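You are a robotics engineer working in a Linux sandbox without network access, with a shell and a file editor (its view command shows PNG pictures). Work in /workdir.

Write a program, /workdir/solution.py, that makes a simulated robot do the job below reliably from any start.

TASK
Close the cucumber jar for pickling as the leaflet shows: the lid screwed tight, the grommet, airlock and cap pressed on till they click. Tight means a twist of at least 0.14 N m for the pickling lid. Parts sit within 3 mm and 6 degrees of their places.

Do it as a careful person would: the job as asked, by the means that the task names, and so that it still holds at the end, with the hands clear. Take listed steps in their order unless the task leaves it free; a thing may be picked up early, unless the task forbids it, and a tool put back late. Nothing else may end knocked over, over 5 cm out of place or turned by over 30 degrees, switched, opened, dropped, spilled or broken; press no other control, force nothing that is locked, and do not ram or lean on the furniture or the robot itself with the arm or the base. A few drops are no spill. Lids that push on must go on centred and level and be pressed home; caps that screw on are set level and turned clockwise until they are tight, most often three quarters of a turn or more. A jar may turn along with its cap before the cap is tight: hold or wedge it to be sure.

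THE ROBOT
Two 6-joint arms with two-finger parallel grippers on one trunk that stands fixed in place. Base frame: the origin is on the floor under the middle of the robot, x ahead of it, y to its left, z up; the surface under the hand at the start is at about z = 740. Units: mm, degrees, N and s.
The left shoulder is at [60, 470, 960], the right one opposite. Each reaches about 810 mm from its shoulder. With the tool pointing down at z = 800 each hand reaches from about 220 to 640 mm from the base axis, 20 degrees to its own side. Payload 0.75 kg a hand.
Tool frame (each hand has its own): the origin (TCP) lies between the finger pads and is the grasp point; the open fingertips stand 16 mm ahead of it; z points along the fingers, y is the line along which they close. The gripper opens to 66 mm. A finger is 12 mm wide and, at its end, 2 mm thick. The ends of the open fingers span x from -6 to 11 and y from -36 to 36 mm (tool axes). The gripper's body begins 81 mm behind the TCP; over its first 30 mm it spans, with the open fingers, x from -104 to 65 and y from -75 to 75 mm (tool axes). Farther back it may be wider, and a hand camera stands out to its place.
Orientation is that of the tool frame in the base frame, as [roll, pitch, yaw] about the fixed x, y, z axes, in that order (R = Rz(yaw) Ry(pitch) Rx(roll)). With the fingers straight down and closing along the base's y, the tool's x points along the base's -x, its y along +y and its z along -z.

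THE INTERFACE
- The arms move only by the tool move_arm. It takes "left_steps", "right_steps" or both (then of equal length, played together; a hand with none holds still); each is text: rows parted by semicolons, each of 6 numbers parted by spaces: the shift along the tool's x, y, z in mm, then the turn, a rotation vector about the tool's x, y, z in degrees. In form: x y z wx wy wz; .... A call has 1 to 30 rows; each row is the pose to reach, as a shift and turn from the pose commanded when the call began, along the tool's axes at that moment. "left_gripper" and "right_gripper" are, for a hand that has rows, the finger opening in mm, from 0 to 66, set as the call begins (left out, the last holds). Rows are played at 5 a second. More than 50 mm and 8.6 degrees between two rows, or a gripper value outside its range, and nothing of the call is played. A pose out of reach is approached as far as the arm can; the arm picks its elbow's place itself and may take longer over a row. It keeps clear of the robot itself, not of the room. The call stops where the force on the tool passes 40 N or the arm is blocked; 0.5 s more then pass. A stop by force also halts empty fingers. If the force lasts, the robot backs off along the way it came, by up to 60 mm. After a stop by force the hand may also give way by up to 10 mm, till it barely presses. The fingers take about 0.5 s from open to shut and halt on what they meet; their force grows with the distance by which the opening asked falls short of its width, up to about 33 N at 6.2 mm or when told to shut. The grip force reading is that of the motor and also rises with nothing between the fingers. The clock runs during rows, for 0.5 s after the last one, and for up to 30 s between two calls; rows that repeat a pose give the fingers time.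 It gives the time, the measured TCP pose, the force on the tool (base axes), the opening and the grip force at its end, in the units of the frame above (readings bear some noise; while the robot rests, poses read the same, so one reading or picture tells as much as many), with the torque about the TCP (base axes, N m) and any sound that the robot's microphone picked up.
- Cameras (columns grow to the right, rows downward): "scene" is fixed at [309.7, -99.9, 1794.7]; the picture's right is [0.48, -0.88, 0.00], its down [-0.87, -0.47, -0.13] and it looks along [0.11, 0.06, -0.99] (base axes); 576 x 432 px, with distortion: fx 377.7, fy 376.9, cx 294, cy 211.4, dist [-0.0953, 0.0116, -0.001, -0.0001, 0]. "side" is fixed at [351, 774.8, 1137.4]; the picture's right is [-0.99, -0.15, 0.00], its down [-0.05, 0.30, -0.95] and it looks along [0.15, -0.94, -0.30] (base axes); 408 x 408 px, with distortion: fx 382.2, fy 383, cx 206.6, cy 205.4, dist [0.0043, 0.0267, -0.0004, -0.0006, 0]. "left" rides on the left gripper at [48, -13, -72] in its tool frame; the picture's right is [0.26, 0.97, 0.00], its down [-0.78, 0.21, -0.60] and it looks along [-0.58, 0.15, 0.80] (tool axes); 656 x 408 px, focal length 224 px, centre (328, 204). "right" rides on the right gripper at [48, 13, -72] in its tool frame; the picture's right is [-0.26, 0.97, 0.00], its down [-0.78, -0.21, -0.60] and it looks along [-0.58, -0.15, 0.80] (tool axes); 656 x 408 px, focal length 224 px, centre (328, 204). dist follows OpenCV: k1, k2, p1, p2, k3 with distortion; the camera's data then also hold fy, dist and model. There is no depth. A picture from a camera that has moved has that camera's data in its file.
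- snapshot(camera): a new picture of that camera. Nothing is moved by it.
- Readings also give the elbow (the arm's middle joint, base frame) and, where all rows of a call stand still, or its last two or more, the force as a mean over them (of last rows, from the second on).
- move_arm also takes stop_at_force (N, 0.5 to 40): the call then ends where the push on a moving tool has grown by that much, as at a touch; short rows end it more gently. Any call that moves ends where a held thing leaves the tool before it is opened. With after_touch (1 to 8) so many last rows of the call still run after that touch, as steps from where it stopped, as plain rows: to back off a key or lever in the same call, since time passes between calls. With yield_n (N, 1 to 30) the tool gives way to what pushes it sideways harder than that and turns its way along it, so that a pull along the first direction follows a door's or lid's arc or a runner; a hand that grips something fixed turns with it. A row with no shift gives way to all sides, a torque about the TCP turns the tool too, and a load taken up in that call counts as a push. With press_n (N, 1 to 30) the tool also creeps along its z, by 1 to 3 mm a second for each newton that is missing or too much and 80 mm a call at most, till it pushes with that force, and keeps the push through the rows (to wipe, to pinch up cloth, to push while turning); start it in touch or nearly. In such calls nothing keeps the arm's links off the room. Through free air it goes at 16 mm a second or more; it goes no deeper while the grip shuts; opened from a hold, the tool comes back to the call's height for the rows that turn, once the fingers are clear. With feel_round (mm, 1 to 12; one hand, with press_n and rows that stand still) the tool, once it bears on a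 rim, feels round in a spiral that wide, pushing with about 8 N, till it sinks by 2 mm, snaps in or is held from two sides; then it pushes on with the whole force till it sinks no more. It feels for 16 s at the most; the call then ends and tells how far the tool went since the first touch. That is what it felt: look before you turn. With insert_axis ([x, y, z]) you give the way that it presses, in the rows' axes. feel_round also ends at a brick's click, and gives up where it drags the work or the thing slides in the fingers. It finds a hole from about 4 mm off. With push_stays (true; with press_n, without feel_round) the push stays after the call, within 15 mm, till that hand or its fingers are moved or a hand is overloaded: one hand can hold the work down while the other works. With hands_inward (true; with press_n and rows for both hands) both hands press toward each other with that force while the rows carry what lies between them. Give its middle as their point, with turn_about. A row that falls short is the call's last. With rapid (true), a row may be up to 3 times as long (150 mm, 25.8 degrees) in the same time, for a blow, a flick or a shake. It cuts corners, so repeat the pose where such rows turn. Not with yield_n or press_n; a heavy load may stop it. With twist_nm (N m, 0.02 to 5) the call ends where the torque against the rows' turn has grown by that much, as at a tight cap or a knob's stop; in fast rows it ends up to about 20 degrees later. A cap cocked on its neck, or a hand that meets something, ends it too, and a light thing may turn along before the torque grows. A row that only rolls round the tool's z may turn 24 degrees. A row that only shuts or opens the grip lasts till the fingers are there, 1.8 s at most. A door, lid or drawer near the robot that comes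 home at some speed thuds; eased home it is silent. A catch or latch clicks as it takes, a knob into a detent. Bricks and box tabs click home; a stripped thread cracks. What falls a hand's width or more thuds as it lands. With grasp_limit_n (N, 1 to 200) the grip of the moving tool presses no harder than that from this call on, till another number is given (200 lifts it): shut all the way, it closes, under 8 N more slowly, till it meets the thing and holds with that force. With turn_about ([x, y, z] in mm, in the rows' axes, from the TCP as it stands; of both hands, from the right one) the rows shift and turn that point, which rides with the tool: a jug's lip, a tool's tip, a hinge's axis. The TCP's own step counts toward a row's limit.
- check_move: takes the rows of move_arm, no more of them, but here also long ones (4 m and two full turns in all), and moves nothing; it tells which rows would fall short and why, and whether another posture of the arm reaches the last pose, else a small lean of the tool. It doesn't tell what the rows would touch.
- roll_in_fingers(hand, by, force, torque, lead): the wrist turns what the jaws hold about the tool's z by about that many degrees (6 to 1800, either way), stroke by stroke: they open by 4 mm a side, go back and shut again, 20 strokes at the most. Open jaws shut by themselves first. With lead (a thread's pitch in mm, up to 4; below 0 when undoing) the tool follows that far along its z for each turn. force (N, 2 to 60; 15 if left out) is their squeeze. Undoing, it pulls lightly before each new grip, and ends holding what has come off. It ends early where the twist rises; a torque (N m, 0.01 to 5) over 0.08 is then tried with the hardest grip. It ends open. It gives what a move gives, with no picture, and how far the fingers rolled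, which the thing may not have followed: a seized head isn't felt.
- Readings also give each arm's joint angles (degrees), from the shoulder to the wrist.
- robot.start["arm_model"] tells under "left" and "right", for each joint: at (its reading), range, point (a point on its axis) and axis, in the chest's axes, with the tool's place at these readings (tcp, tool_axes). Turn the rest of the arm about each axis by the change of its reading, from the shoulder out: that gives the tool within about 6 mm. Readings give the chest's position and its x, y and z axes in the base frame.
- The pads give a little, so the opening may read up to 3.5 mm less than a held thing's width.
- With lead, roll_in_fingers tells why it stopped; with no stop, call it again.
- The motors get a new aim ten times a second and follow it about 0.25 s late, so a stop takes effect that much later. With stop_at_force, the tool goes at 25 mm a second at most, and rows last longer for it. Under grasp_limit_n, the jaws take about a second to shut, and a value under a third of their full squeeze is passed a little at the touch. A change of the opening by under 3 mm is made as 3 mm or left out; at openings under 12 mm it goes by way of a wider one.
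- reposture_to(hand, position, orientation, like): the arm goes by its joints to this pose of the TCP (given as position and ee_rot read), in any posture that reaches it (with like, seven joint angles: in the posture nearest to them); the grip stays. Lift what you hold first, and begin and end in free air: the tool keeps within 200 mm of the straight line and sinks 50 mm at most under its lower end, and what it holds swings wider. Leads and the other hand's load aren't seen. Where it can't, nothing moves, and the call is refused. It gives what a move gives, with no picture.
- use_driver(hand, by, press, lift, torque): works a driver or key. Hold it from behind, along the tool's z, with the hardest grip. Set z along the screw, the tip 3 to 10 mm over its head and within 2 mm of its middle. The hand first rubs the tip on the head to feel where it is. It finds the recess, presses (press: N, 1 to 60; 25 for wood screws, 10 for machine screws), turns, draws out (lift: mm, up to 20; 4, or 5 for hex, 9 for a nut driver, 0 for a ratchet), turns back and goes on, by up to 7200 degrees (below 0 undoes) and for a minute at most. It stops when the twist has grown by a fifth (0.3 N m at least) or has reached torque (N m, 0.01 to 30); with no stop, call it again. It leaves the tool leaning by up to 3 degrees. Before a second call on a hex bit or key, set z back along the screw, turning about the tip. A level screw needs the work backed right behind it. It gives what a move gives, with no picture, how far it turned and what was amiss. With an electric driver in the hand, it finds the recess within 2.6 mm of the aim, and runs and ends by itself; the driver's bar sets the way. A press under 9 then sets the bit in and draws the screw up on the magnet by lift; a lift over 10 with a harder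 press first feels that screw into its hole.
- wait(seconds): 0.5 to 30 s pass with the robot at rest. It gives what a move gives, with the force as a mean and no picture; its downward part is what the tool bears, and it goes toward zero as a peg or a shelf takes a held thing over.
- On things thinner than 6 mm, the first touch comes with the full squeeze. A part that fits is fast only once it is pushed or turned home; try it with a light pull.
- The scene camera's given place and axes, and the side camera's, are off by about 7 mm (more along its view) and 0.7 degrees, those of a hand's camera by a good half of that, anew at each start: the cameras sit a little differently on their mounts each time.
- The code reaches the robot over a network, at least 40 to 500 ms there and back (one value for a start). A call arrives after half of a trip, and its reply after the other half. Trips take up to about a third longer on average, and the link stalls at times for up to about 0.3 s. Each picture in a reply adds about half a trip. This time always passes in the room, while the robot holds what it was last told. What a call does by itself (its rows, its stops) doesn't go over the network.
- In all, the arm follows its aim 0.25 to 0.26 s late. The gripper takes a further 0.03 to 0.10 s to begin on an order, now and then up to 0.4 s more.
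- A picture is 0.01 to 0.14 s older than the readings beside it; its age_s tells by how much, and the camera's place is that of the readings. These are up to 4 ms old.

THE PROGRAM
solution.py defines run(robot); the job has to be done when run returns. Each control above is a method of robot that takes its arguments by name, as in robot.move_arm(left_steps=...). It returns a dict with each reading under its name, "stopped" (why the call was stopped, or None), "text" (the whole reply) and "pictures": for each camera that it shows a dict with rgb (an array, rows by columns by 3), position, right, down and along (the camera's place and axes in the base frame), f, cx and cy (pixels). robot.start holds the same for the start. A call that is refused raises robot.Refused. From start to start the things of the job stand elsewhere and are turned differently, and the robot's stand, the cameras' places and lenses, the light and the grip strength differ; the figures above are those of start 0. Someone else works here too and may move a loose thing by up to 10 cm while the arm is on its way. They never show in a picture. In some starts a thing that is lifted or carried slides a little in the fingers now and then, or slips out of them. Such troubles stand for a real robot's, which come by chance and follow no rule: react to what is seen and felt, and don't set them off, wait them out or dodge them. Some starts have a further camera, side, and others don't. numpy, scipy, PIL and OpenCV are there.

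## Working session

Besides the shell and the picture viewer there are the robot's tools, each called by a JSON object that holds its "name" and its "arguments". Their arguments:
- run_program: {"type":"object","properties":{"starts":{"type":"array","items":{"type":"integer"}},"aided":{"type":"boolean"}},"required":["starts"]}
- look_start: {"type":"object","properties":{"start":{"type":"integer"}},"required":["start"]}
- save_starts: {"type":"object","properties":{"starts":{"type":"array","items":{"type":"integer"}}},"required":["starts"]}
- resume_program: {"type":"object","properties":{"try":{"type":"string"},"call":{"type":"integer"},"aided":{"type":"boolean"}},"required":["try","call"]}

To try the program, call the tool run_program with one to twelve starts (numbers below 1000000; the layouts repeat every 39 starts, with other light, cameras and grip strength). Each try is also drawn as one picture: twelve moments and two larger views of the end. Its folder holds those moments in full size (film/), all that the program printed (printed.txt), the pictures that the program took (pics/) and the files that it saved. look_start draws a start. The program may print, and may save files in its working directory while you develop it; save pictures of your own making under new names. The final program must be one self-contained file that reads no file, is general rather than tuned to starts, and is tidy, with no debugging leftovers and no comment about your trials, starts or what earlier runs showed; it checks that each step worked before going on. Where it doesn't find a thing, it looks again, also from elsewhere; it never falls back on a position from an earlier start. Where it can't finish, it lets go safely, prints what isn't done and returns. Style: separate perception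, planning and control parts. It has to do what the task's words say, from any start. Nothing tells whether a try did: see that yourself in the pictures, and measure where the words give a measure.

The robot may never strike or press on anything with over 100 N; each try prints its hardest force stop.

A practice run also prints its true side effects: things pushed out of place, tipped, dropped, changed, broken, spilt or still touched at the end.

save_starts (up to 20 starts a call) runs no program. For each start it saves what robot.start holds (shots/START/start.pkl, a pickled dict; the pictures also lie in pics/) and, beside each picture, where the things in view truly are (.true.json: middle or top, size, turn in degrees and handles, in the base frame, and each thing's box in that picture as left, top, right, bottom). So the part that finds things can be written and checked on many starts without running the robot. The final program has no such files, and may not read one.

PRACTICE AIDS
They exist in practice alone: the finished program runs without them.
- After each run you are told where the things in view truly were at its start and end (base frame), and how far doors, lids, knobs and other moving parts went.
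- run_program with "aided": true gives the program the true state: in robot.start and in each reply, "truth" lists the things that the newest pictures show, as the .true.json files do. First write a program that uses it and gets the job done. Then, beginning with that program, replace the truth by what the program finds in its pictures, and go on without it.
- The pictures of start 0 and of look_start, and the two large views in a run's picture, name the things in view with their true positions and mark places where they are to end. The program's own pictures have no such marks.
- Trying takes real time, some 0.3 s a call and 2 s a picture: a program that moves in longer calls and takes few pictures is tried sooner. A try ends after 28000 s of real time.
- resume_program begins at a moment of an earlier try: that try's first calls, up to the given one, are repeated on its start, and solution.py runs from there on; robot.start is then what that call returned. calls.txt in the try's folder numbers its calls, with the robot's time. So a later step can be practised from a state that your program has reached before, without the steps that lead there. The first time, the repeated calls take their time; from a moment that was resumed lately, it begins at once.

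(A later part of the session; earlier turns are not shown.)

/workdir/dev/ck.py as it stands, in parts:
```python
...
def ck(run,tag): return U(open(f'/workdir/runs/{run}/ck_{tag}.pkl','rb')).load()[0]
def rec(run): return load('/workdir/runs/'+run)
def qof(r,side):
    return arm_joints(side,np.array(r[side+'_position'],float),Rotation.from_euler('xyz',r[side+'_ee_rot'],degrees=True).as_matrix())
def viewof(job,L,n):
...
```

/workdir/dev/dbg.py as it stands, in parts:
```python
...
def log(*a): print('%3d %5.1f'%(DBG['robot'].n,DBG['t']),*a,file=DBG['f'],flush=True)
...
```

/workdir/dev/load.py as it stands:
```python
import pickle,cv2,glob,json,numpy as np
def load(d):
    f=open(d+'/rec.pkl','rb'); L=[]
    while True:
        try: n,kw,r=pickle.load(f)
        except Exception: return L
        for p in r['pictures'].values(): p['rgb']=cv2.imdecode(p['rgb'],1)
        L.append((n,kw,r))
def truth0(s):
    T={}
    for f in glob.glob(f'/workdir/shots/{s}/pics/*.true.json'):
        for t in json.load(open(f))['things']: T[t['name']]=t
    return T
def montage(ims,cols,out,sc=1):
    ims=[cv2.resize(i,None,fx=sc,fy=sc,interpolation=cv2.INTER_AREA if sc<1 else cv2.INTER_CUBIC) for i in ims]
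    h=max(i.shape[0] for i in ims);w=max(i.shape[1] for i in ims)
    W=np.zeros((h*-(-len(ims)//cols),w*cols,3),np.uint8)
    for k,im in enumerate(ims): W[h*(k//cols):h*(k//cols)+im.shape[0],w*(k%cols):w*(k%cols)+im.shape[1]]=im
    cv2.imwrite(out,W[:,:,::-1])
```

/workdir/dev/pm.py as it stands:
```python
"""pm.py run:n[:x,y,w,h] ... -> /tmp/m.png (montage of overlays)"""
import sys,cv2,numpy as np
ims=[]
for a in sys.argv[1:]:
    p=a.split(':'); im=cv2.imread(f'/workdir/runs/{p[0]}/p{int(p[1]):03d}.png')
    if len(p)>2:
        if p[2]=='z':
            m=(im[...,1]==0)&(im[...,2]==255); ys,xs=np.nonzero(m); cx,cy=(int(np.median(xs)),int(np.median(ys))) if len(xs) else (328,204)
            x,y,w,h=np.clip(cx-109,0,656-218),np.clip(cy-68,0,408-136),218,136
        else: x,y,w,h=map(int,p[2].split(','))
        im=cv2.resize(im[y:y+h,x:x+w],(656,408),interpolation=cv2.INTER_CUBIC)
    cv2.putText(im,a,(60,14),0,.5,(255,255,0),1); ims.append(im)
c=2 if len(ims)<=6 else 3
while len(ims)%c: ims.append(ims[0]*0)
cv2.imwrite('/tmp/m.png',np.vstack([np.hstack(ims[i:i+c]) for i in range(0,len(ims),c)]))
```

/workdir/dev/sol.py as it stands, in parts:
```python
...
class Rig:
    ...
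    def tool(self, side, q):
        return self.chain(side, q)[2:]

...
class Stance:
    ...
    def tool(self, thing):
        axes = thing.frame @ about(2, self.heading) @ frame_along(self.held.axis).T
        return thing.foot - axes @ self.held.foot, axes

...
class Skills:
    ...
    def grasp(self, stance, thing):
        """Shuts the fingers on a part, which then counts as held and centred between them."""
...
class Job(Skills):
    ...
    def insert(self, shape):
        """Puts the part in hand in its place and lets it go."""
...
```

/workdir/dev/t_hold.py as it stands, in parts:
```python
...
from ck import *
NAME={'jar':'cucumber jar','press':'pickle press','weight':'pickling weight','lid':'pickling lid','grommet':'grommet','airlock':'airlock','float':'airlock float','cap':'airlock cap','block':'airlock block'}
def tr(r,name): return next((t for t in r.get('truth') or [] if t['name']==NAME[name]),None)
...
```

```bash
cd /workdir; df -h /workdir /tmp | cat; free -m; ps aux --sort=-%mem | head -5 | cut -c1-150; du -sh runs; ls -d runs/026*; for d in runs/026*; do echo $d $(ls $d | wc -l) $(tail -1 $d/log.txt 2>/dev/null | cut -c1-100); done; tail -n +5 /tmp/fall.txt
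```

```text
Filesystem      Size  Used Avail Use% Mounted on
/dev/vda        252G  5.9G   76G   8% /
/dev/vda        252G  5.9G   76G   8% /
               total        used        free      shared  buff/cache   available
Mem:            3984         362        3151          13         700        3622
Swap:              0           0           0
USER       PID %CPU %MEM    VSZ   RSS TTY      STAT START   TIME COMMAND
root         1  0.5  0.3  67452 14528 ?        S<Ll Dec28   2:08 /process_api --firecracker-init --addr 0.0.0.0:2024 --max-ws-buffer-size 32768 --bloc
agent    22871  0.0  0.1   7112  4232 ?        R    00:35   0:00 ps aux --sort=-%mem
agent      672  0.0  0.0   6228  3440 ?        Ss   Dec28   0:00 bash /dev/fd/3
3.2G	runs
runs/026_start15
runs/026_start16
runs/026_start17
runs/026_start18
runs/026_start19
runs/026_start20
runs/026_start21
runs/026_start22
runs/026_start23
runs/026_start24
runs/026_start25
runs/026_start26
runs/026_start15 24 111 163.4 fit p111 weight 0.82/0.63/0.89 d [ 0.3 -0.4 0. ] 0.8 deg foot [350.7 -51. 864.5]
runs/026_start16 24 103 186.3 CENTRE
runs/026_start17 30 114 157.3 mv r 3 p [ 358.6 -134.3 1000.5] F [-0.8 -1.6 -1.9] tz -0.04 g 50.2 0.0
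runs/026_start18 79 322 588.2 END
runs/026_start19 36 124 196.9 CENTRE
runs/026_start20 27 119 164.7 PICK lid left tilt 36 head 345 cost 3.2 [470.5 41.3 757.8]
runs/026_start21 98 404 708.3 END
runs/026_start22 31 124 199.9 fit p124 weight 0.89/1.00/0.98 d [ 0.3 -0.6 -0. ] 0.0 deg foot [341.8 -18.5 741.2]
runs/026_start23 28 116 251.3 mv l 4 p [301.2 -24.2 974.1] F [-3.4 7.1 -1.6] tz -0.01 g 37.1 0.1
runs/026_start24 32 110 155.5 LEAVE
runs/026_start25 138 476 863.4 END
runs/026_start26 40 122 204.8 INSERT
cap 180 fails 1 / 12 l-138l48(1) 8s | r138r48(1) 4s | r138r48(1) 5s | r138l90r48(1) 13s | r138r42(1) 7s | l-132[16]r48(1) 13s | r138r-48(1) 7s | r144!there is s24 [ 345. -168.] jar68 11s | r132[14]l48(5) 15s | r138r48(1) 8s | l-138[9]r48(1) 15s | r138l48(1) 8s
press 131 fails 12 / 12 !no grasp s13 [377. -75.] jar192 3s | !no grasp s16 [281. -86.] jar79 3s | !no grasp s19 [282.  24.] jar297 3s | !no grasp s15 [436. 413.] jar473 3s | !no grasp s3 [316. 189.] jar211 3s | !no grasp s1 [ 365. -109.] jar76 3s | !no grasp s14 [283. 228.] jar217 3s | !no grasp s29 [496.  84.] jar161 3s | !no grasp s14 [303. 178.] jar164 3s | !no grasp s20 [373.   3.] jar121 4s | !no grasp s8 [ 317. -128.] jar88 3s | !no grasp s6 [322.  39.] jar218 3s
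```

```bash
cd /workdir && grep -vE " mv " runs/026_start21/log.txt | awk '$1>=268 && $1<=312' | grep -v " fit " | cut -c1-150 | paste - - | cut -c1-200; cat dev/tr.py; grep -vE " mv |  off " runs/026_start25/log.txt | awk '/CHECKPOINT float/,0' | head -40 | cut -c1-170
```

```text
269 503.4 SLID [-0.7  0.3  2.7] 2.0 deg	270 505.5     off [ 1.8 -0.3 27.8]
271 506.9     off [-1.   0.9 16.1]	272 508.3     off [ 2.9 -1.7 13.1]
274 509.9 LOWERED False	276 512.3 SLID [-3.5 -0.2  3.6] 6.5 deg
277 514.6     off [ 2.7 -1.8 16.8]	278 516.0     off [ 3.3 -1.4 13.8]
279 517.4     off [ 1.7 -1.1  8.2]	280 518.6     off [ 1.  -0.9  8.1]
281 519.8     off [1.1 0.1 6.6]	282 521.0     off [ 0.6 -0.6  6. ]
284 522.8 LOWERED False	286 525.1 SLID [ 4.7  0.5 -6.8] 10.0 deg
287 527.4     off [-0.8 -0.1 36.8]	288 529.1     off [ 0.1  1.1 32. ]
289 530.8     off [ 2.1  1.7 32. ]	290 532.0     off [-0.5  0.4 32.1]
291 533.2     off [ 0.1 -0.  29. ]	292 534.9     off [ 0.1 -0.2 27.1]
293 536.3     off [ 0.1  1.1 16.8]	294 537.8     off [ 0.4 -1.2 10.1]
295 539.2     off [ 1.9 -0.7 10. ]	296 540.4     off [ 2.1 -0.3 10. ]
298 541.8 LOWERED False	301 546.0     off [ 3.4 -0.2 38.7]
302 547.8     off [ 0.7 -1.5 27.3]	303 549.2     off [-0.4  2.4 13.9]
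304 550.6     off [ 3.3 -0.6 10.6]	306 552.0 LOWERED False
309 556.5     off [ 0.7 -1.1 35. ]	310 557.7     off [-0.3  0.1 30.5]
311 558.9     off [ 1.1  1.2 28.7]	312 560.2     off [-1.1  2.7 26.8]
"""tr.py run from to [name..]: log lines between two call numbers, with the truth."""
import sys; sys.path.insert(0,'/workdir/dev')
from load import *
run,a,b=sys.argv[1],int(sys.argv[2]),int(sys.argv[3]); names=sys.argv[4:]
L=load('/workdir/runs/'+run); done=set(); last={}
for line in open(f'/workdir/runs/{run}/log.txt'):
    try: n=int(line.split()[0])
    except Exception: continue
    if a<=n<=b:
        w=line.split(); o=' '.join(w[:1]+w[2:])[:150].replace('[ ','[')
        if n not in done and n<len(L):
            done.add(n)
            for t in L[n][2].get('truth') or []:
                s='%s t%s'%(np.array(t['centre'],int),t.get('tilt'))
                if any(t['name'].endswith(x) for x in names) and last.get(t['name'])!=s: o+='  T %s %s'%(t['name'].split()[-1][:3],s); last[t['name']]=s
        if w[2]=='off': print('   ',' '.join(w[2:]),end='\n')
        else: print(o)
291 544.1 CHECKPOINT float call 291
291 544.1 PICK float right tilt 0 head 35 cost 0.8 [ 489.2 -146.9  760.8]
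293 549.6     fit p293 float 0.98/1.00/1.00 d [-0.5 -0.1  0.5] 0.0 deg foot [ 488.7 -147.   740.5] 
293 549.6     fit p293 float 0.98/1.00/1.00 d [-0.2 -0.1  0.3] 0.0 deg foot [ 488.8 -147.   740.3] 
295 552.1     fit p295 float 0.89/1.00/0.98 d [ 0.1  0.1 -0.3] 0.0 deg foot [ 488.9 -147.   740. ] 
297 556.7 HELD [-0.7 -0.  -1.7] [ 0.  0. -1.]
299 558.4     fit p299 float 0.96/0.63/1.00 d [-0.1  0.2 -0.2] 0.1 deg foot [ 489.5 -147.4  792.5] 
299 558.4 SET_DOWN
308 572.1 PICK float left tilt 36 head 300 cost 2.4 [412.1 -77.7 760.8]
311 581.2     fit p311 float 0.99/0.88/1.00 d [-0.2  0.3 -0. ] 0.0 deg foot [411.9 -77.4 740. ] 
311 581.2     fit p311 float 0.99/0.88/1.00 d [ 0.1 -0.3  0.2] 0.0 deg foot [412.  -77.7 740.2] 
314 585.4     fit p314 float 0.84/0.96/0.95 d [ 0.9 -0.3 -1.2] 0.0 deg foot [412.9 -78.  739. ] 
317 591.2 HELD [ 1.   0.  -0.6] [-0.6 -0.  -0.8]
319 592.9     fit p319 float 0.95/0.75/0.90 d [ 0.4 -0.6  0.5] 0.5 deg foot [411.4 -77.4 789. ] 
319 592.9 INSERT
321 596.7     fit p321 float 0.99/0.76/0.94 d [ 0.6 -0.6  0.4] 0.2 deg foot [ 460.2   79.9 1053.5] 
324 600.7     fit p324 float 1.00/0.75/0.94 d [ 0.9 -0.6  0.3] 0.3 deg foot [ 536.1   56.  1016.8] 
324 600.7     fit p324 airlock 0.89/0.77/0.98 d [-0.6  0.4  0.2] 0.0 deg foot [534.   57.3 917.2] 
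333 612.4     fit p333 float 0.97/0.75/0.42 d [ 0.9 -0.7  0.3] 0.4 deg foot [534.9  57.7 981.6] 
333 612.4 LOWERED True
333 612.4 LEAVE
333 612.4 CENTRE
337 619.2 INSPECT
339 620.7     fit p339 float 0.90/0.70/0.22 d [ 1.8 -2.2  0.8] 0.9 deg foot [535.8  55.1 950.8] BAD
339 620.7 TROUBLE the float does not show in its place
339 620.7 BACK_OFF
341 624.8 FIND_JAR
343 626.5     fit p343 lid 0.92/0.69/1.00 d [ 2.9 -1.   1. ] 0.0 deg foot [536.9  56.3 893.1] 
343 626.5 FIND_ON_JAR
345 629.3     fit p345 float 0.89/0.70/0.26 d [ 0.9 -2.   2.8] 0.2 deg foot [537.8  54.3 952.8] BAD
345 629.3     fit p345 float 0.83/0.66/0.29 d [-1.3  0.5  1.1] 8.9 deg foot [535.5  56.8 951.1] BAD
345 629.3     fit p345 float 0.90/0.72/0.26 d [ 1.2 -2.2  2.5] 0.5 deg foot [538.1  54.1 952.5] BAD
345 629.3     fit p345 float 0.57/0.94/0.24 d [-2.4  0.9  2.4] 0.7 deg foot [534.5  57.2 983.4] BAD
345 629.3     fit p345 float 0.79/0.60/0.19 d [-13.8   3.3  -3.6] 8.8 deg foot [523.1  59.6 977.4] BAD
345 629.3     fit p345 float 0.77/0.89/0.25 d [-4.   2.4  3.3] 0.4 deg foot [532.9  58.7 984.3] BAD
345 629.3     fit p345 float 0.45/1.00/0.13 d [ 0.2 -1.4 -1.5] 1.0 deg foot [ 537.1   54.9 1006.5] BAD
345 629.3     fit p345 float 0.49/1.00/0.11 d [-1.5 -1.   1.7] 10.3 deg foot [ 535.4   55.3 1009.7] BAD
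345 629.3     fit p345 float 0.44/1.00/0.13 d [ 0.2 -1.5 -1.4] 2.0 deg foot [ 537.1   54.8 1006.6] BAD
345 629.3 FIND
345 629.3 SWEEP
```

```bash
cd /workdir && python3 dev/tr.py 026_start21 268 345 float airlock | grep -v "  fit\|^[0-9]* fit\|   off" | cut -c1-190 | head -70; python3 dev/pm.py 026_start21:269:z 026_start21:274:z 026_start21:284:z 026_start21:298:z 026_start25:339:z 026_start25:333:z
```

```text
268 mv l 3 p [536.5 203.5 1052.9] F [1.1 0. 2. ] tz 0.0 g 22.0 8.1  T flo [ 542  200 1031] t2  T air [542 197 962] t0
269 SLID [-0.7 0.3 2.7] 2.0 deg
270 mv l 2 p [534.9 202.3 1050.5] F [1.1 0.4 1.4] tz -0.02 g 22.0 8.3  T flo [ 540  198 1029] t2
271 mv l 3 p [533.5 202.7 1039. ] F [1. 0.5 1.7] tz 0.02 g 22.0 8.4  T flo [ 538  199 1017] t0
272 mv l 3 p [536.7 200.3 1035.9] F [1. -1.1 4.8] tz 0.01 g 22.2 8.0  T flo [ 540  198 1014] t7
273 mv l 3 p [536.9 200.1 1035.7] F [2. -2. 0.1] tz -0.05 g 22.2 8.0
274 LOWERED False
275 mv l 3 p [531.8 203.5 1039. ] F [-1.4 0.6 -8.2] tz -0.03 g 22.4 8.7  T flo [ 538  199 1017] t5
276 SLID [-3.5 -0.2 3.6] 6.5 deg
277 mv l 3 p [535.3 201.7 1041.2] F [-5.1 3.4 -2.2] tz 0.03 g 22.2 7.9 {'heard': 'pop'}  T flo [ 541  197 1019] t3  T air [542 196 964] t3
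278 mv l 3 p [536.6 201.3 1038.4] F [-3.6 2. 1.1] tz -0.01 g 22.2 8.9  T flo [ 540  199 1016] t5  T air [541 197 963] t1
279 mv l 3 p [535.9 201.4 1032.9] F [-1.5 1.3 4.5] tz -0.04 g 22.2 8.3  T flo [ 536  200 1011] t17  T air [538 199 963] t7
280 mv l 2 p [535.5 201.5 1032.9] F [-1.7 1.3 6.6] tz -0.02 g 22.2 7.5  T flo [ 535  200 1011] t17  T air [538 199 964] t7
281 mv l 2 p [535.7 202.2 1031.4] F [-1.9 1.3 6.6] tz -0.01 g 22.4 8.9  T flo [ 536  200 1011] t17
282 mv l 2 p [535.5 201.6 1030.8] F [-1.3 0.5 9.2] tz 0.0 g 22.2 7.9  T flo [ 536  200 1010] t17  T air [538 199 963] t7
283 mv l 3 p [536.6 200.5 1031.9] F [2.7 -1.5 -0.8] tz -0.01 g 22.0 8.2  T flo [ 537  199 1012] t17  T air [538 199 965] t6
284 LOWERED False
285 mv l 3 p [537.2 202.9 1060.7] F [-1. 0.6 -2.4] tz -0.04 g 22.2 7.8  T flo [ 538  201 1040] t16  T air [537 198 979] t4
286 SLID [4.7 0.5 -6.8] 10.0 deg
287 mv l 3 p [538.3 198.9 1057.9] F [5.4 -2.7 0.8] tz -0.05 g 22.2 8.3  T flo [ 540  196 1039] t11  T air [539 195 973] t5
288 mv l 2 p [537.6 200.9 1052.9] F [5. -3.1 0. ] tz 0.01 g 22.0 8.4  T flo [ 541  198 1034] t9  T air [539 196 973] t7
289 mv l 2 p [538.4 201.7 1052.8] F [5.2 -2.4 0.9] tz -0.02 g 22.0 8.4  T flo [ 542  199 1034] t7  T air [540 197 972] t8
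290 mv l 2 p [536. 201. 1052.9] F [4.9 -2.5 0.4] tz -0.02 g 22.0 8.2  T flo [ 540  198 1034] t7  T air [539 196 973] t7
291 mv l 2 p [536.1 200.7 1049.7] F [4.6 -1.4 0.7] tz -0.01 g 22.0 7.7  T flo [ 540  198 1031] t7
292 mv l 2 p [535.9 201. 1047.7] F [3.6 -2. 0.6] tz 0.0 g 22.0 7.7  T flo [ 540  198 1029] t6  T air [539 196 973] t6
293 mv l 3 p [535.1 202. 1037.4] F [3.1 -2.3 0.4] tz 0.0 g 22.0 8.1  T flo [ 539  199 1019] t5  T air [539 197 973] t7
294 mv l 3 p [535.9 200.1 1030.7] F [-1.6 1.6 6.8] tz 0.01 g 22.2 8.6  T flo [ 540  197 1012] t6  T air [540 196 973] t6
295 mv l 2 p [537.1 200.3 1030.6] F [-2.4 2.1 8.9] tz 0.04 g 22.2 7.8  T flo [ 541  198 1012] t6  T air [540 196 973] t7
296 mv l 2 p [537.5 200.5 1030.6] F [-1.8 1.4 10.4] tz -0.01 g 22.2 8.1
297 mv l 3 p [537.6 200.3 1030.9] F [0.9 -0.6 -0.6] tz -0.02 g 22.2 8.0  T flo [ 542  198 1012] t6  T air [541 196 973] t7
298 LOWERED False
299 mv l 3 p [532.5 200.1 1056. ] F [-1. -0.6 -2. ] tz 0.06 g 22.0 7.8  T flo [ 537  197 1037] t6  T air [537 196 973] t6
301 mv l 2 p [537.5 199.7 1059.3] F [-3.2 2.8 2.5] tz -0.04 g 22.0 7.9  T flo [ 541  197 1041] t6  T air [541 196 973] t7
302 mv l 2 p [536.5 198.2 1048.1] F [-2.3 0.6 -1.3] tz 0.04 g 22.2 8.3  T flo [ 538  196 1030] t14  T air [537 196 973] t5
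303 mv l 3 p [535.2 201.7 1034.7] F [1. -0.6 1.6] tz 0.02 g 22.2 8.0  T flo [ 537  200 1016] t13  T air [537 197 973] t7
304 mv l 3 p [537.4 199.8 1031.1] F [4. -2.3 5.7] tz 0.02 g 22.2 8.4  T flo [ 541  197 1013] t8  T air [538 195 973] t5
305 mv l 3 p [536.6 199.9 1030.7] F [-1.5 1. -1.2] tz 0.05 g 22.2 8.6  T flo [ 541  197 1013] t5  T air [540 196 973] t5
306 LOWERED False
307 mv l 3 p [536.9 199.6 1055.3] F [-0.2 0.2 -2. ] tz 0.01 g 22.0 7.7  T flo [ 541  197 1037] t6
309 mv l 2 p [538.7 201.1 1055.5] F [4.4 -2.3 0.5] tz -0.04 g 22.0 8.0  T flo [ 543  198 1037] t5
310 mv l 2 p [537.9 202.4 1051.1] F [4.9 -2.4 0.1] tz -0.05 g 22.0 7.6  T flo [ 542  199 1033] t5
311 mv l 2 p [538.9 203.7 1049.2] F [4.5 -2.9 0.9] tz -0.05 g 22.0 8.0  T flo [ 543  201 1031] t5
312 mv l 2 p [537.3 205. 1047.4] F [1.6 -0.6 -0.8] tz -0.04 g 22.0 7.8  T flo [ 541  202 1029] t6  T air [542 199 969] t8
313 mv l 3 p [539.9 200.7 1033.5] F [0.4 0. 1.2] tz 0.05 g 22.0 7.9  T flo [ 544  198 1015] t7  T air [542 197 970] t5
314 mv l 3 p [539.7 202.4 1026.5] F [0.7 -0.5 2.2] tz -0.01 g 22.0 8.4  T flo [ 544  200 1008] t6  T air [542 197 970] t6
315 mv l 2 p [539.7 202.6 1024.6] F [2. -0.6 3.8] tz -0.02 g 22.0 8.1  T flo [ 544  200 1007] t6
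316 mv l 2 p [539.6 203. 1024.4] F [0.4 -0.3 3.8] tz 0.03 g 22.0 8.2  T flo [ 543  200 1006] t6
317 mv l 2 p [538.2 201.8 1024. ] F [-1.5 1.2 5.3] tz -0.03 g 22.2 8.0  T flo [ 542  199 1006] t7  T air [541 197 970] t5
318 mv l 2 p [539.4 201.4 1024.2] F [-1.1 0. 6.9] tz -0.03 g 22.0 7.9  T flo [ 543  199 1006] t6  T air [542 197 970] t5
319 mv l 3 p [539.1 201.3 1024.1] F [-1.1 0.2 0. ] tz 0.03 g 22.0 8.7
320 LOWERED True
320 LEAVE
320 CENTRE
321 mv l 2 p [539.7 202.5 1024.5] F [-1.3 -0.1 -0.3] tz 0.0 g 22.0 8.2  T flo [ 544  200 1006] t6
322 mv l 2 p [539.3 202.4 1024.6] F [-0.3 -0.3 -1.1] tz -0.04 g 22.0 8.5  T flo [ 543  199 1006] t6
323 mv l 2 p [539.4 202.5 1026.4] F [-0.1 -0. -0.8] tz -0.04 g 31.2 0.0  T flo [535 200 978] t7  T air [537 196 970] t8
324 mv l 4 p [540.5 203.5 1079.8] F [0.4 0.2 -2.3] tz -0.02 g 31.2 0.1 {'heard': 'thud, thud'}  T flo [535 264 761] t180  T air [499 434 759] t87
324 INSPECT
325 mv l 6 p [567.5 214.3 1088.9] F [-5.7 2.6 -2.5] tz 0.03 g 50.2 0.1  T air [434 457 757] t90
326 TROUBLE the float does not show in its place
326 BACK_OFF
327 mv l 3 p [565.8 212.5 1091.8] F [-5.6 2.7 -2.8] tz 0.05 g 50.2 0.1
328 mv l 3 p [547.6 224.9 1146. ] F [-3.1 -0.4 -2. ] tz 0.03 g 50.2 0.0
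328 FIND_JAR
329 mv l 4 p [518.5 191.8 1078.7] F [5.2 -4. 2.7] tz -0.07 g 65.9 0.1
330 FIND_ON_JAR
331 mv l 3 p [552.8 190.3 1125.9] F [0.9 0.1 1.3] tz 0.06 g 65.9 0.1
332 FIND
332 SWEEP
333 mv l 9 p [259.8 197.1 1056.7] F [2.7 -3.4 2.1] tz -0.06 g 65.9 0.0
```

View /tmp/m.png

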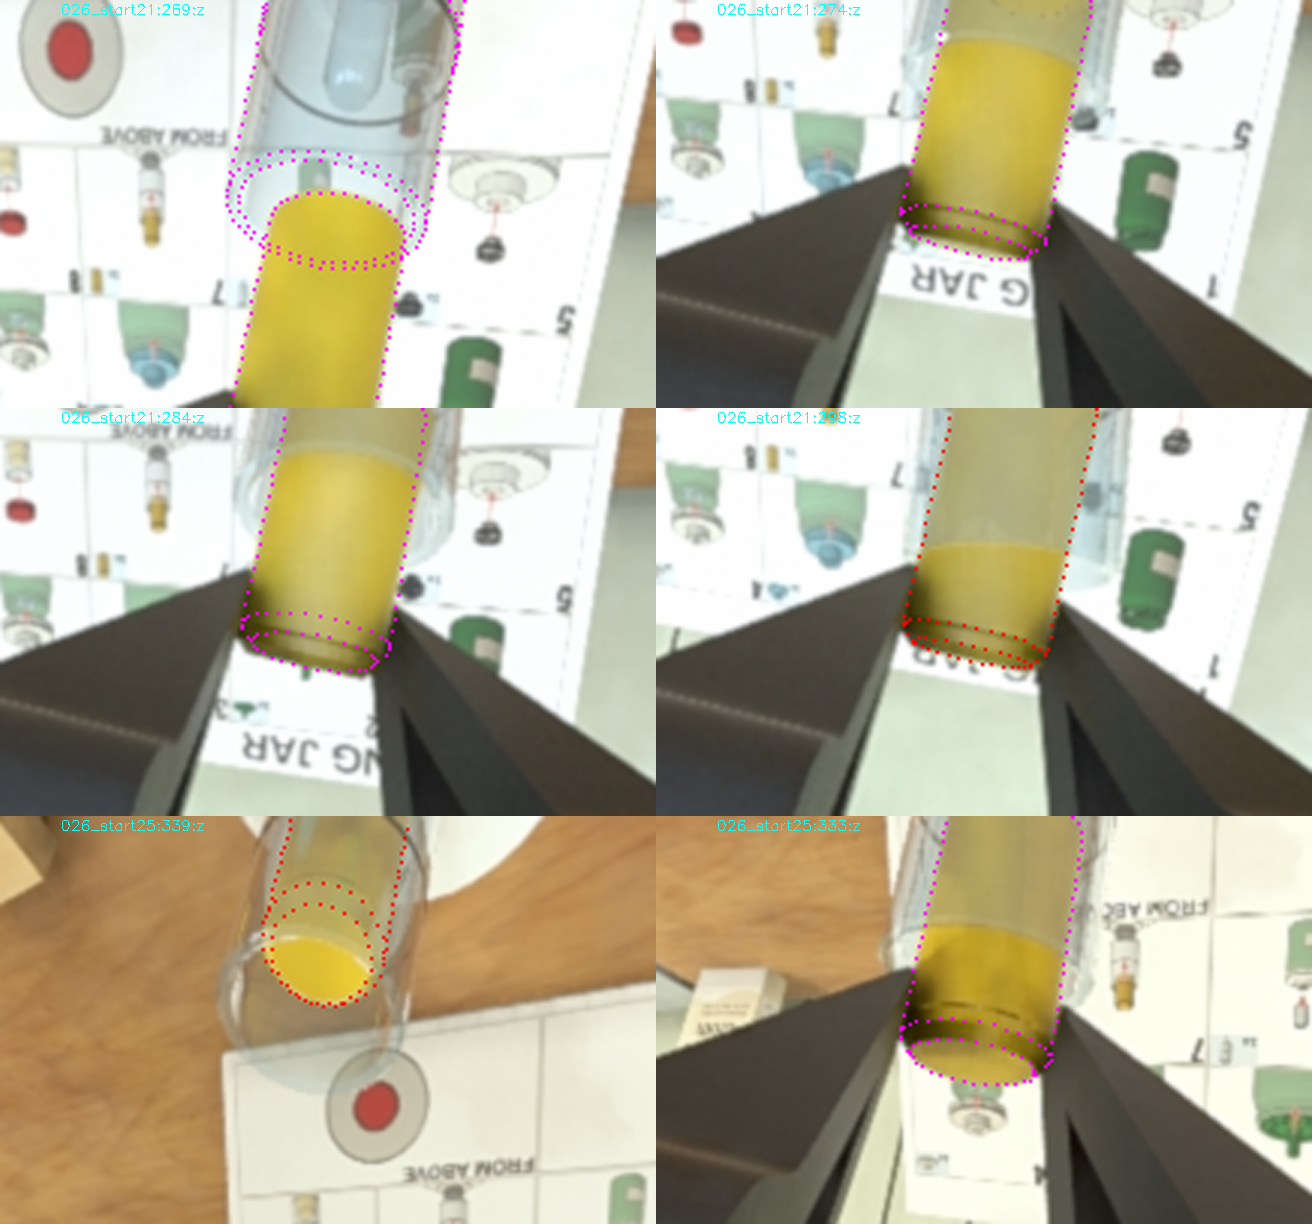

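```bash
cd /workdir && cat dev/t_hold.py; cat > dev/t_slide.py <<'E'
"""True in-hand drift per carry (uses the calibrated rig of the last checkpoint)."""
import sys,re,glob,os; sys.path.insert(0,'dev')
from ck import *
NAME={'press':'pickle press','weight':'pickling weight','lid':'pickling lid','grommet':'grommet','airlock':'airlock','float':'airlock float','cap':'airlock cap'}
for run in sys.argv[1:]:
    L=rec(run); job=ck(run,max(glob.glob(f'runs/{run}/ck_*.pkl'),key=os.path.getmtime).split('ck_')[1][:-4]); lines=[l.split() for l in open(f'runs/{run}/log.txt') if l[:3].strip().isdigit()]
    for i,w in enumerate(lines):
        if w[2]=='PICK': name,side,tilt=w[3],w[4],w[6]
        if w[2]=='HELD' and not any(x[2]=='STRAY' for x in lines[max(i-12,0):i]):
            n0=int(w[0]); out=[]; base=None; sl=[]
            for x in lines[i+1:]:
                if x[2] in('LEAVE','PICK','TROUBLE') or x[2]=='off': break
                n=int(x[0])
                if x[2]=='SLID': sl.append(x[0]+':'+''.join(' '.join(x[3:]).split(']')[0])+']')
            for k in range(n0,n+1):
                r=L[k][2]; t=[t for t in r.get('truth') or [] if t['name']==NAME[name]]
                if t and side+'_position' in r:
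                    tcp,A=job.rig.tool(side,qof(r,side)); p=(np.array(t[0]['centre'])-tcp)@A
                    base=p if base is None else base
                    out.append('%s t%d'%(str(np.round(p-base).astype(int)).replace('[ ','[').replace('  ',' '),t[0]['tilt']))
            print(run[4:],name,tilt,n0,*out[1:],'SLID' if sl else '',*sl)
E
python3 dev/t_slide.py 026_start21 026_start25 026_start18 021_start{8,9,10,11,12,13,14} 2>&1 | cut -c1-200
```

```text
"""t_hold.py run..: the true middle of the held part in the tool frame, at each picture while it is held."""
import sys; sys.path.insert(0,'/workdir/dev')
from ck import *
NAME={'jar':'cucumber jar','press':'pickle press','weight':'pickling weight','lid':'pickling lid','grommet':'grommet','airlock':'airlock','float':'airlock float','cap':'airlock cap','block':'airlock block'}
def tr(r,name): return next((t for t in r.get('truth') or [] if t['name']==NAME[name]),None)
def gauge(job,r):
    A=[];B=[]
    for sh,t in job.world.things.items():
        x=tr(r,sh.name)
        if x and sh not in (BLOCK,) and np.linalg.norm(t.middle-x['centre'])<15: A.append(x['centre'][:2]);B.append(t.middle[:2])
    A=np.array(A);B=np.array(B); a=A-A.mean(0); b=B-B.mean(0); th=np.arctan2(np.sum(a[:,0]*b[:,1]-a[:,1]*b[:,0]),np.sum(a*b))
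    R=about(2,np.degrees(th)); t=np.r_[B.mean(0),0]-R@np.r_[A.mean(0),0]
    return lambda p:R@np.array(p)+t
if __name__=='__main__':
  for run in sys.argv[1:]:
    L=rec(run); lines=[l.split() for l in open(f'/workdir/runs/{run}/log.txt') if l.split() and l.split()[0].isdigit()]
    part=None; out=None; print(run)
    for w in lines:
        n=int(w[0])
        if w[2]=='CHECKPOINT': part=w[3]; job=ck(run,part); g=gauge(job,L[n][2]) if part in('press','weight') else g
        if w[2]=='PICK': side=w[4]
        if w[2]=='HELD':
            if out: print(out)
            e0=None; out='  %-7s'%part; holding=True; last=-1
        if out and holding and n!=last and (w[2] in('HELD','fit') or w[2]=='mv' and 'stopped' in ' '.join(w)):
            last=n; r=next(x[2] for x in L[n::-1] if side+'_position' in x[2]); t=tr(r,part)
            tcp,ax=job.rig.tool(side,qof(r,side))
            if t:
                e=(g(t['centre'])-tcp)@ax
                if e0 is None: e0=e
                if np.linalg.norm(e-e0)<25: out+=' %d:(%.0f,%.0f t%s)'%(n,*(e-e0)[[0,2]],t['tilt'])
        if w[2]=='SLID' and out: out+=' SLID'+''.join(' '.join(w[3:]).replace('[ ','['))
        if w[2] in('LEAVE','SET_DOWN') or w[2]=='TROUBLE' and 'slipped' in w: holding=False
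    print(out)
start21 press 6 30 [0 0 0] t1 [3 2 2] t1 [2 2 1] t0 [2 3 2] t1 [2 2 1] t1 
start21 lid 18 92 [0 0 1] t1 [1 1 0] t1 [0 1 1] t0 [0 1 1] t0 [1 1 0] t1 
start21 grommet 24 169 [0 1 1] t3 [2 2 1] t2 [2 2 2] t1 [3 2 1] t2 [3 2 1] t2 SLID 176:[-5.3 0.1 5.1]
start21 airlock -81 205 [0 0 1] t89 [2 1 1] t88 [2 0 1] t88 [2 1 0] t88 
start21 airlock 48 222 [0 1 0] t90 [4 4 1] t27 [3 3 -1] t3 [4 3 -2] t3 [4 3 -1] t1 SLID 229:[1.4 1.8 0.3]
start21 float 48 262 [0 1 0] t1 [1 0 2] t11 [0 0 2] t3 [1 0 2] t2 [1 0 2] t2 SLID 269:[-0.7 0.3 2.7]
start21 float 36 350 [0 0 0] t178 [3 5 -1] t166 [2 5 -2] t178 [2 5 -3] t177 SLID 354:[0. 0.2 2.8]
start25 press 18 25 [0 0 0] t0 [-6 1 -7] t2 [3 5 0] t0 [1 5 0] t1 [1 4 0] t1 
start25 weight 24 59 [0 2 0] t0 [-5 2 -7] t2 [2 4 1] t1 [2 4 0] t0 [3 4 1] t0 
start25 grommet 42 198 [1 0 0] t1 [-3 2 4] t1 [-3 3 5] t0 [-4 4 5] t0 [-4 3 4] t0 
start25 airlock 90 246 [0 0 0] t90 [6 -3 2] t89 [6 -3 3] t90 [6 -4 2] t90 
start25 airlock 54 263 [0 0 1] t90 [-2 7 -4] t15 [-4 7 -3] t0 [-4 7 -3] t0 [-4 8 -3] t0 SLID 270:[ 0.2 0.3 -0.9]
start25 float 0 297 [0 0 0] t0 [0 0 1] t0 [0 -1 0] t0 [0 -1 1] t0 
start25 float 36 317 [0 1 -1] t1 [3 4 -1] t0 [4 4 -1] t1 [4 5 -1] t1 [4 5 0] t0 
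start18 press 0 28 [0 1 0] t0 [0 0 -1] t0 [-1 0 -2] t0 [-1 0 -1] t0 
start18 press 0 47 [0 -1 -1] t0 [0 0 0] t0 [0 0 -1] t0 [0 0 0] t0 [0 0 0] t0 
start18 lid 30 122 [0 -1 0] t0 [1 0 2] t26 [0 0 0] t0 [0 1 0] t0 [0 0 0] t1 
start18 grommet 18 191 [0 0 0] t0 [-1 1 0] t0 [0 1 1] t0 [1 1 1] t1 [0 2 1] t1 SLID 198:[0.1 0.5 0.4]
start18 airlock 42 224 [-1 -1 0] t90 [-1 7 -5] t27 [-1 7 -6] t1 [-1 7 -6] t1 [-2 6 -6] t1 SLID 231:[ 0.6 0.1 -0.2]
start18 float 0 261 [-1 -1 0] t0 [-3 0 0] t0 [-3 1 0] t0 [-3 0 0] t0 [-3 0 0] t0 
start18 cap 0 285 [-1 1 0] t1 [-4 3 -1] t0 [-5 3 -2] t0 [-5 3 -1] t0 [-5 3 -1] t1 
start8 press 0 30 [0 0 1] t1 [-1 -2 1] t1 [-2 -1 1] t0 [-2 -1 1] t0 [-2 -1 1] t0 [-3 -1 1] t0 [-3 -1 1] t0 [-2 -1 1] t0 [-2 -1 1] t0 [-2 -1 1] t0 [-1 -2 1] t0 [-1 -1 1] t0 [-1 -1 2] t1 
start8 weight 12 88 [-1 0 0] t1 [-1 -1 -1] t1 [-1 0 0] t1 [-1 -1 0] t0 [-1 -1 0] t0 
start8 lid -6 140 [1 -1 1] t1 [-1 -1 2] t0 [0 -2 1] t1 [1 -2 1] t1 [0 -1 2] t0 
start8 grommet -18 208 [0 0 1] t1 [-1 -2 2] t12 [-1 -1 1] t1 [-2 -1 1] t0 [-1 -1 2] t1 
start8 airlock -63 253 [0 0 0] t91 [-1 -1 0] t2 [0 -1 1] t1 [0 -1 0] t1 [0 -1 1] t1 
start8 float 0 289 [0 0 0] t1 [-1 -2 1] t1 [-1 -1 1] t1 [0 -2 2] t1 [-1 -1 2] t1 
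start8 cap 0 323 [0 -1 0] t1 [-2 -1 0] t1 [-1 -2 1] t0 [-1 -2 -1] t0 [-1 -1 0] t0 
start9 press 0 26 [1 0 0] t0 [1 1 1] t1 [1 0 0] t1 [1 0 0] t0 [1 0 1] t0 
start9 weight 30 58 [1 1 0] t1 [1 1 0] t0 [0 0 0] t0 [1 0 0] t0 [1 0 0] t1 
start9 lid 30 107 [0 0 0] t0 [-6 -1 5] t1 [-5 -2 3] t0 [-5 -2 3] t1 [-5 -2 3] t1 
start9 grommet 6 170 [0 1 -1] t2 [0 1 -1] t2 [1 1 0] t2 [0 1 0] t2 [1 1 -1] t2 
start9 airlock -99 226 [0 0 0] t89 [0 1 0] t90 [0 0 0] t90 [0 0 0] t90 
start9 airlock 54 246 [0 0 0] t91 [2 -9 2] t27 [3 -9 3] t1 [3 -8 3] t0 [3 -9 3] t1 
start9 float 18 280 [0 0 0] t2 [1 0 0] t1 [1 -1 1] t1 [1 -1 0] t1 [1 -1 0] t1 
start9 cap -6 306 [0 0 0] t0 [0 1 0] t0 [1 1 0] t0 [1 1 0] t0 [1 1 -1] t0 
start10 press 24 26 [-1 0 0] t1 [-1 -1 -1] t0 [-1 0 -1] t1 [-1 -1 0] t1 
start10 press 24 44 [0 0 0] t1 [1 0 0] t1 [1 1 0] t2 [1 1 -1] t1 [1 1 0] t1 
start10 weight 24 108 [0 0 0] t0 [0 1 -1] t0 [1 1 -1] t1 [1 1 -1] t1 [0 1 0] t1 
start10 lid -6 139 [0 0 0] t0 [-1 -1 0] t0 [-1 0 0] t0 [-1 -1 -1] t0 
start10 lid 24 160 [0 0 -1] t1 [-1 1 -1] t2 [1 1 0] t1 [0 1 0] t2 [1 1 -1] t2 SLID 162:[ 2.4 -0.1 0. ]
start10 grommet 24 288 [-2 1 -1] t0 SLID 290:[-3.2 -0.3 4.2]
start10 grommet 24 312 [-1 0 -1] t1 [-1 1 -2] t2 [-1 1 -2] t1 [-1 1 -2] t0 [-1 1 -2] t1 SLID 319:[-2.3 -0. 1.6]
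start10 airlock -72 362 [0 -1 0] t90 [-3 3 2] t99 [0 0 4] t12 [0 0 4] t1 [0 0 4] t1 [0 0 3] t0 
start10 float 36 405 [1 0 0] t1 [-2 0 0] t2 [-1 1 1] t0 [-1 1 1] t1 [-2 1 1] t1 
start10 cap 30 438 [1 0 1] t1 [3 1 -1] t1 [3 1 -1] t0 [3 1 -1] t1 [3 0 -1] t1 
start11 press 0 30 [0 0 -1] t0 [-1 0 -1] t0 [0 0 -1] t0 [0 0 -1] t0 [0 0 -1] t0 
start11 weight 0 66 [-1 0 0] t1 [0 0 -1] t1 [0 0 0] t1 [0 0 0] t1 [0 -1 0] t1 
start11 lid 18 98 [0 0 0] t0 [-2 -1 -1] t1 [0 -1 0] t0 [0 -1 0] t0 [0 -1 -1] t0 
start11 grommet 36 160 [0 0 0] t1 [-1 5 1] t3 [0 5 1] t2 [-1 5 1] t3 [-1 5 1] t3 SLID 162:[-2.2 -0.3 4.2]
start11 airlock -63 346 [1 0 0] t90 [0 -4 5] t1 [0 -4 4] t0 [0 -3 4] t0 [0 -3 5] t0 
start11 float 24 380 [-1 0 0] t1 [0 0 0] t1 [0 -1 0] t1 [0 -1 0] t1 [0 -1 0] t0 SLID 387:[-2.9 0.2 0.3]
start11 cap 42 409 [0 1 0] t1 [-3 -2 2] t12 [-3 -2 2] t1 [-3 -2 2] t1 [-3 -3 2] t1 
start12 press 12 39 [0 1 0] t0 [2 1 2] t12 [1 -1 0] t0 [1 0 0] t0 [1 0 0] t1 
start12 weight 18 81 [-1 0 1] t1 [-1 4 0] t0 [-1 3 -2] t1 [-1 2 -3] t1 [-1 2 -2] t1 
start12 lid 0 129 [0 0 0] t1 [1 3 0] t0 [0 2 -1] t1 [0 2 -1] t1 [0 1 0] t1 
start12 grommet 6 200 [0 0 -1] t1 [-1 2 -2] t10 [0 1 -1] t2 [0 2 0] t2 [-1 2 -1] t2 SLID 202:[-2.9 0. 3. ]
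start12 airlock -81 243 [0 0 -1] t91 [-4 -6 -1] t3 [-4 -5 -1] t2 [-5 -5 -1] t1 [-4 -5 -1] t1 
start12 float 12 276 [-1 0 0] t0 [1 -2 0] t1 [2 -2 -1] t0 [1 -2 -1] t0 [2 -2 -1] t0 
start12 cap 12 301 [0 0 1] t1 [0 2 1] t1 [0 2 1] t1 [0 2 2] t1 [-1 2 1] t1 SLID 305:[-0.9 0. 3.1]
start13 press 6 27 [0 0 0] t0 [1 -1 0] t0 [0 -1 0] t0 [0 -1 1] t0 [-1 -1 0] t0 
start13 weight -6 75 [0 0 1] t1 [2 1 1] t0 [2 1 1] t0 [3 2 1] t0 
start13 weight 6 93 [0 -1 0] t1 [1 -1 3] t1 [0 0 3] t0 [1 -1 3] t1 [0 -1 4] t0 SLID 97:[0.4 0.2 4.1]
start13 grommet 6 186 [0 0 0] t1 [4 7 0] t9 [5 8 1] t9 [5 7 1] t9 [5 8 1] t9 SLID 188:[-3.6 -0.2 4.1]
start13 airlock -63 226 [0 0 0] t89 [-3 6 -9] t2 [-3 6 -9] t3 [-2 6 -9] t2 [-3 6 -9] t2 
start13 float 18 267 [0 0 -1] t1 [-2 -6 0] t0 [-2 -6 0] t1 [-3 -6 1] t1 [-2 -7 1] t1 
start13 cap 12 293 [0 0 0] t1 [1 0 -1] t1 [1 -1 0] t0 [1 -1 0] t0 [0 0 -1] t0 
start14 press 0 26 [0 0 -1] t1 [0 -1 0] t0 [-1 -1 -1] t0 [-1 0 -1] t0 [-1 0 -2] t0 
start14 weight 12 62 [0 0 0] t0 [-2 -2 0] t0 [-2 -2 0] t1 [-3 -2 1] t0 [-3 -2 0] t1 
start14 lid 6 95 [1 0 -1] t1 [1 -1 -1] t0 [-1 0 -1] t0 [0 -1 -1] t0 [-1 0 0] t0 
start14 grommet 6 170 [0 0 -1] t1 [-3 2 -1] t9 [-3 1 -1] t3 [-3 1 -1] t4 [-2 1 -1] t4 SLID 172:[-3. 0.1 2.9]
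start14 airlock 48 217 [0 0 0] t90 [-2 12 -2] t27 [-2 11 -3] t3 [-2 12 -3] t3 [-2 12 -3] t3 
start14 float 18 269 [0 0 0] t0 [-2 0 0] t1 [-1 0 0] t1 [-2 0 0] t0 [-1 0 1] t1 
start14 cap -18 305 [0 -1 0] t1 [ 1 -12  0] t0 [ 0 -12  0] t1 [ 1 -12  0] t0 [ 1 -11  0] t1 
```

```bash
cd /workdir && cp dev/sol.py dev/sol_026.py
cat dev/replay.py dev/t_fits.py; ls fits | head -30; du -sh fits; python3 dev/tr.py 026_start25 0 200 jar | grep " T jar" | cut -c1-200
```

```text
"""replay.py SOLFILE run... : replays recordings through the same code, dumps all fit_outline calls."""
import sys,os,pickle,types,numpy as np
sys.path.insert(0,'/workdir/dev')
from load import load
os.makedirs('/workdir/fits',exist_ok=True)
for run in sys.argv[2:]:
    m=types.ModuleType('solr'); sys.modules['solr']=m
    exec(compile(open(sys.argv[1]).read(),'sol.py','exec'),m.__dict__)
    L=load('/workdir/runs/'+run)
    class R:
        class Refused(Exception): pass
        start=L[0][2]; n=0
        def __getattr__(s,name):
            def call(**kw):
                R.n+=1
                if R.n>=len(L) or L[R.n][0]!=name: raise SystemError('diverged %d'%R.n)
                return L[R.n][2]
            return call
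    out=[]; f0=m.fit_outline
    T=lambda t:(t.shape.name,t.foot,t.axis)
    pic=m.Body.picture
    def picture(b,c):
        v=pic(b,c); v.n=R.n; return v
    m.Body.picture=picture
    def fit(view,guess,spread,cover=()):
        f=f0(view,guess,spread,cover)
        names=[sys._getframe(k).f_code.co_name for k in (1,2,3)]
        out.append(dict(n=view.n,camera=view.camera,opening=view.opening,place=view.place,axes=view.axes,focal=view.focal,wood=view.wood,free=np.packbits(view.free>0.5),guess=T(guess),spread=spread,cover=[T(c) for c in cover],by=names,old=(T(f.thing),f.support,f.visible,f.colour)))
        return f
    m.fit_outline=fit
    try: m.run(R())
    except SystemError as e: print(e)
    print(run,R.n,len(L),len(out)); pickle.dump(out,open(f'/workdir/fits/{run}.pkl','wb'))
"""Re-evaluates the dumped fits (dev/replay.py) with the current fitter -> /tmp/fits_<run>.pkl"""
import sys; sys.path.insert(0,'/workdir/dev')
from ck import *
import time
TH=lambda t:Thing(globals()[t[0].upper()],t[1],t[2])
def cases(run,keep=lambda c:True):
    L=rec(run); V={}
    for c in pickle.load(open(f'/workdir/fits/{run}.pkl','rb')):
        if not keep(c): continue
        if c['n'] not in V: V={c['n']:View(c['camera'],L[c['n']][2]['pictures'][c['camera']])}
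        v=V[c['n']]; v.place,v.axes,v.focal,v.wood=c['place'],c['axes'],c['focal'],c['wood']
        v.free=np.unpackbits(c['free'])[:v.image.shape[0]*v.image.shape[1]].reshape(v.image.shape[:2]).astype(np.float32)
        yield c,v,TH(c['guess']),[TH(t) for t in c['cover']]
def draw(v,things,sc=3,size=(200,136)):
    uv=v.project(things[0].middle); x,y=int(np.clip(uv[0]-size[0]/2,0,v.image.shape[1]-size[0])),int(np.clip(uv[1]-size[1]/2,0,v.image.shape[0]-size[1]))
    im=cv2.resize(np.clip(v.image[y:y+size[1],x:x+size[0]],0,255).astype(np.uint8),None,fx=sc,fy=sc,interpolation=cv2.INTER_CUBIC)
    for t,col in zip(things,((255,0,255),(0,255,255),(255,0,0))):
        for p in (v.project(outline(t,v.place,3*v.pixel_size(t.middle))[0])-[x,y]+.5)*sc: cv2.circle(im,tuple(int(a) for a in p),1,col,-1)
    return im
if __name__=='__main__':
  for run in sys.argv[1:]:
    out=[]; t0=time.time()
    for c,v,g,cov in cases(run,lambda c:c['n']>18):
        f=fit_outline(v,g,c['spread'],cov); o=TH(c['old'][0])
        out.append(dict(run=run,n=c['n'],name=g.shape.name,by=c['by'],pix=v.pixel_size(g.middle),old=c['old'][1:],new=(f.support,f.visible,f.colour),d_old=o.foot-g.foot,d_new=f.thing.foot-g.foot,a_old=angle_between(o.axis,g.axis),a_new=angle_between(f.thing.axis,g.axis),ray=unit(g.middle-v.place),sur=f.surprise))
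    pickle.dump(out,open(f'/tmp/fits_{run}.pkl','wb')); print(run,len(out),'%.0f s'%(time.time()-t0))
020_start0.pkl
020_start1.pkl
020_start2.pkl
020_start3.pkl
020_start4.pkl
020_start5.pkl
020_start6.pkl
020_start7.pkl
021_start10.pkl
021_start11.pkl
021_start12.pkl
021_start13.pkl
021_start14.pkl
021_start15.pkl
021_start8.pkl
021_start9.pkl
119M	fits
1 mv l 5 p [260.1 199.8 1059.5] F [2.7 -2.6 0.7] tz -0.03 g 66.0 0.0  T jar [512  60 822] t0
42 mv l 2 p [518.2 65.1 892.3] F [1.6 -1.1 6. ] tz 0.05 g 12.7 22.3  T jar [512  60 823] t0
105 mv l 2 p [516. 66.3 929.6] F [-0.5 -0.3 9.2] tz 0.01 g 39.8 33.0  T jar [512  59 823] t0
118 mv l 11 p [517.7 65. 927.7] F [-7.4 6.8 8.9] tz 0.05 g 40.8 32.7 {'twist_nm': 0.14}  T jar [514  60 823] t0
139 mv l 4 p [522. 64.7 933. ] F [-1. 0.6 -0. ] tz -0.01 g 40.8 33.0  T jar [514  59 823] t0
140 mv l 11 p [520.5 66.5 923. ] F [-8.6 6. 9. ] tz 0.08 g 40.8 32.4 {'twist_nm': 0.14}  T jar [517  61 823] t0
148 mv l 11 p [522.8 66.2 925.3] F [-8. 7.3 12.2] tz 0.06 g 40.8 32.8 {'twist_nm': 0.14}  T jar [519  62 823] t0
159 mv l 11 p [527.2 68.8 924.3] F [-7. 4.8 10.2] tz 0.07 g 40.8 32.8 {'twist_nm': 0.14}  T jar [524  64 823] t0
181 mv l 11 p [535.4 70.9 926.1] F [0.2 -0.8 -0.3] tz -0.15 g 40.8 32.7 {'twist_nm': 0.14} {'stopped': 'stopped in row 6 (left hand): the torque grew  T jar [527  66 823] t0
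```

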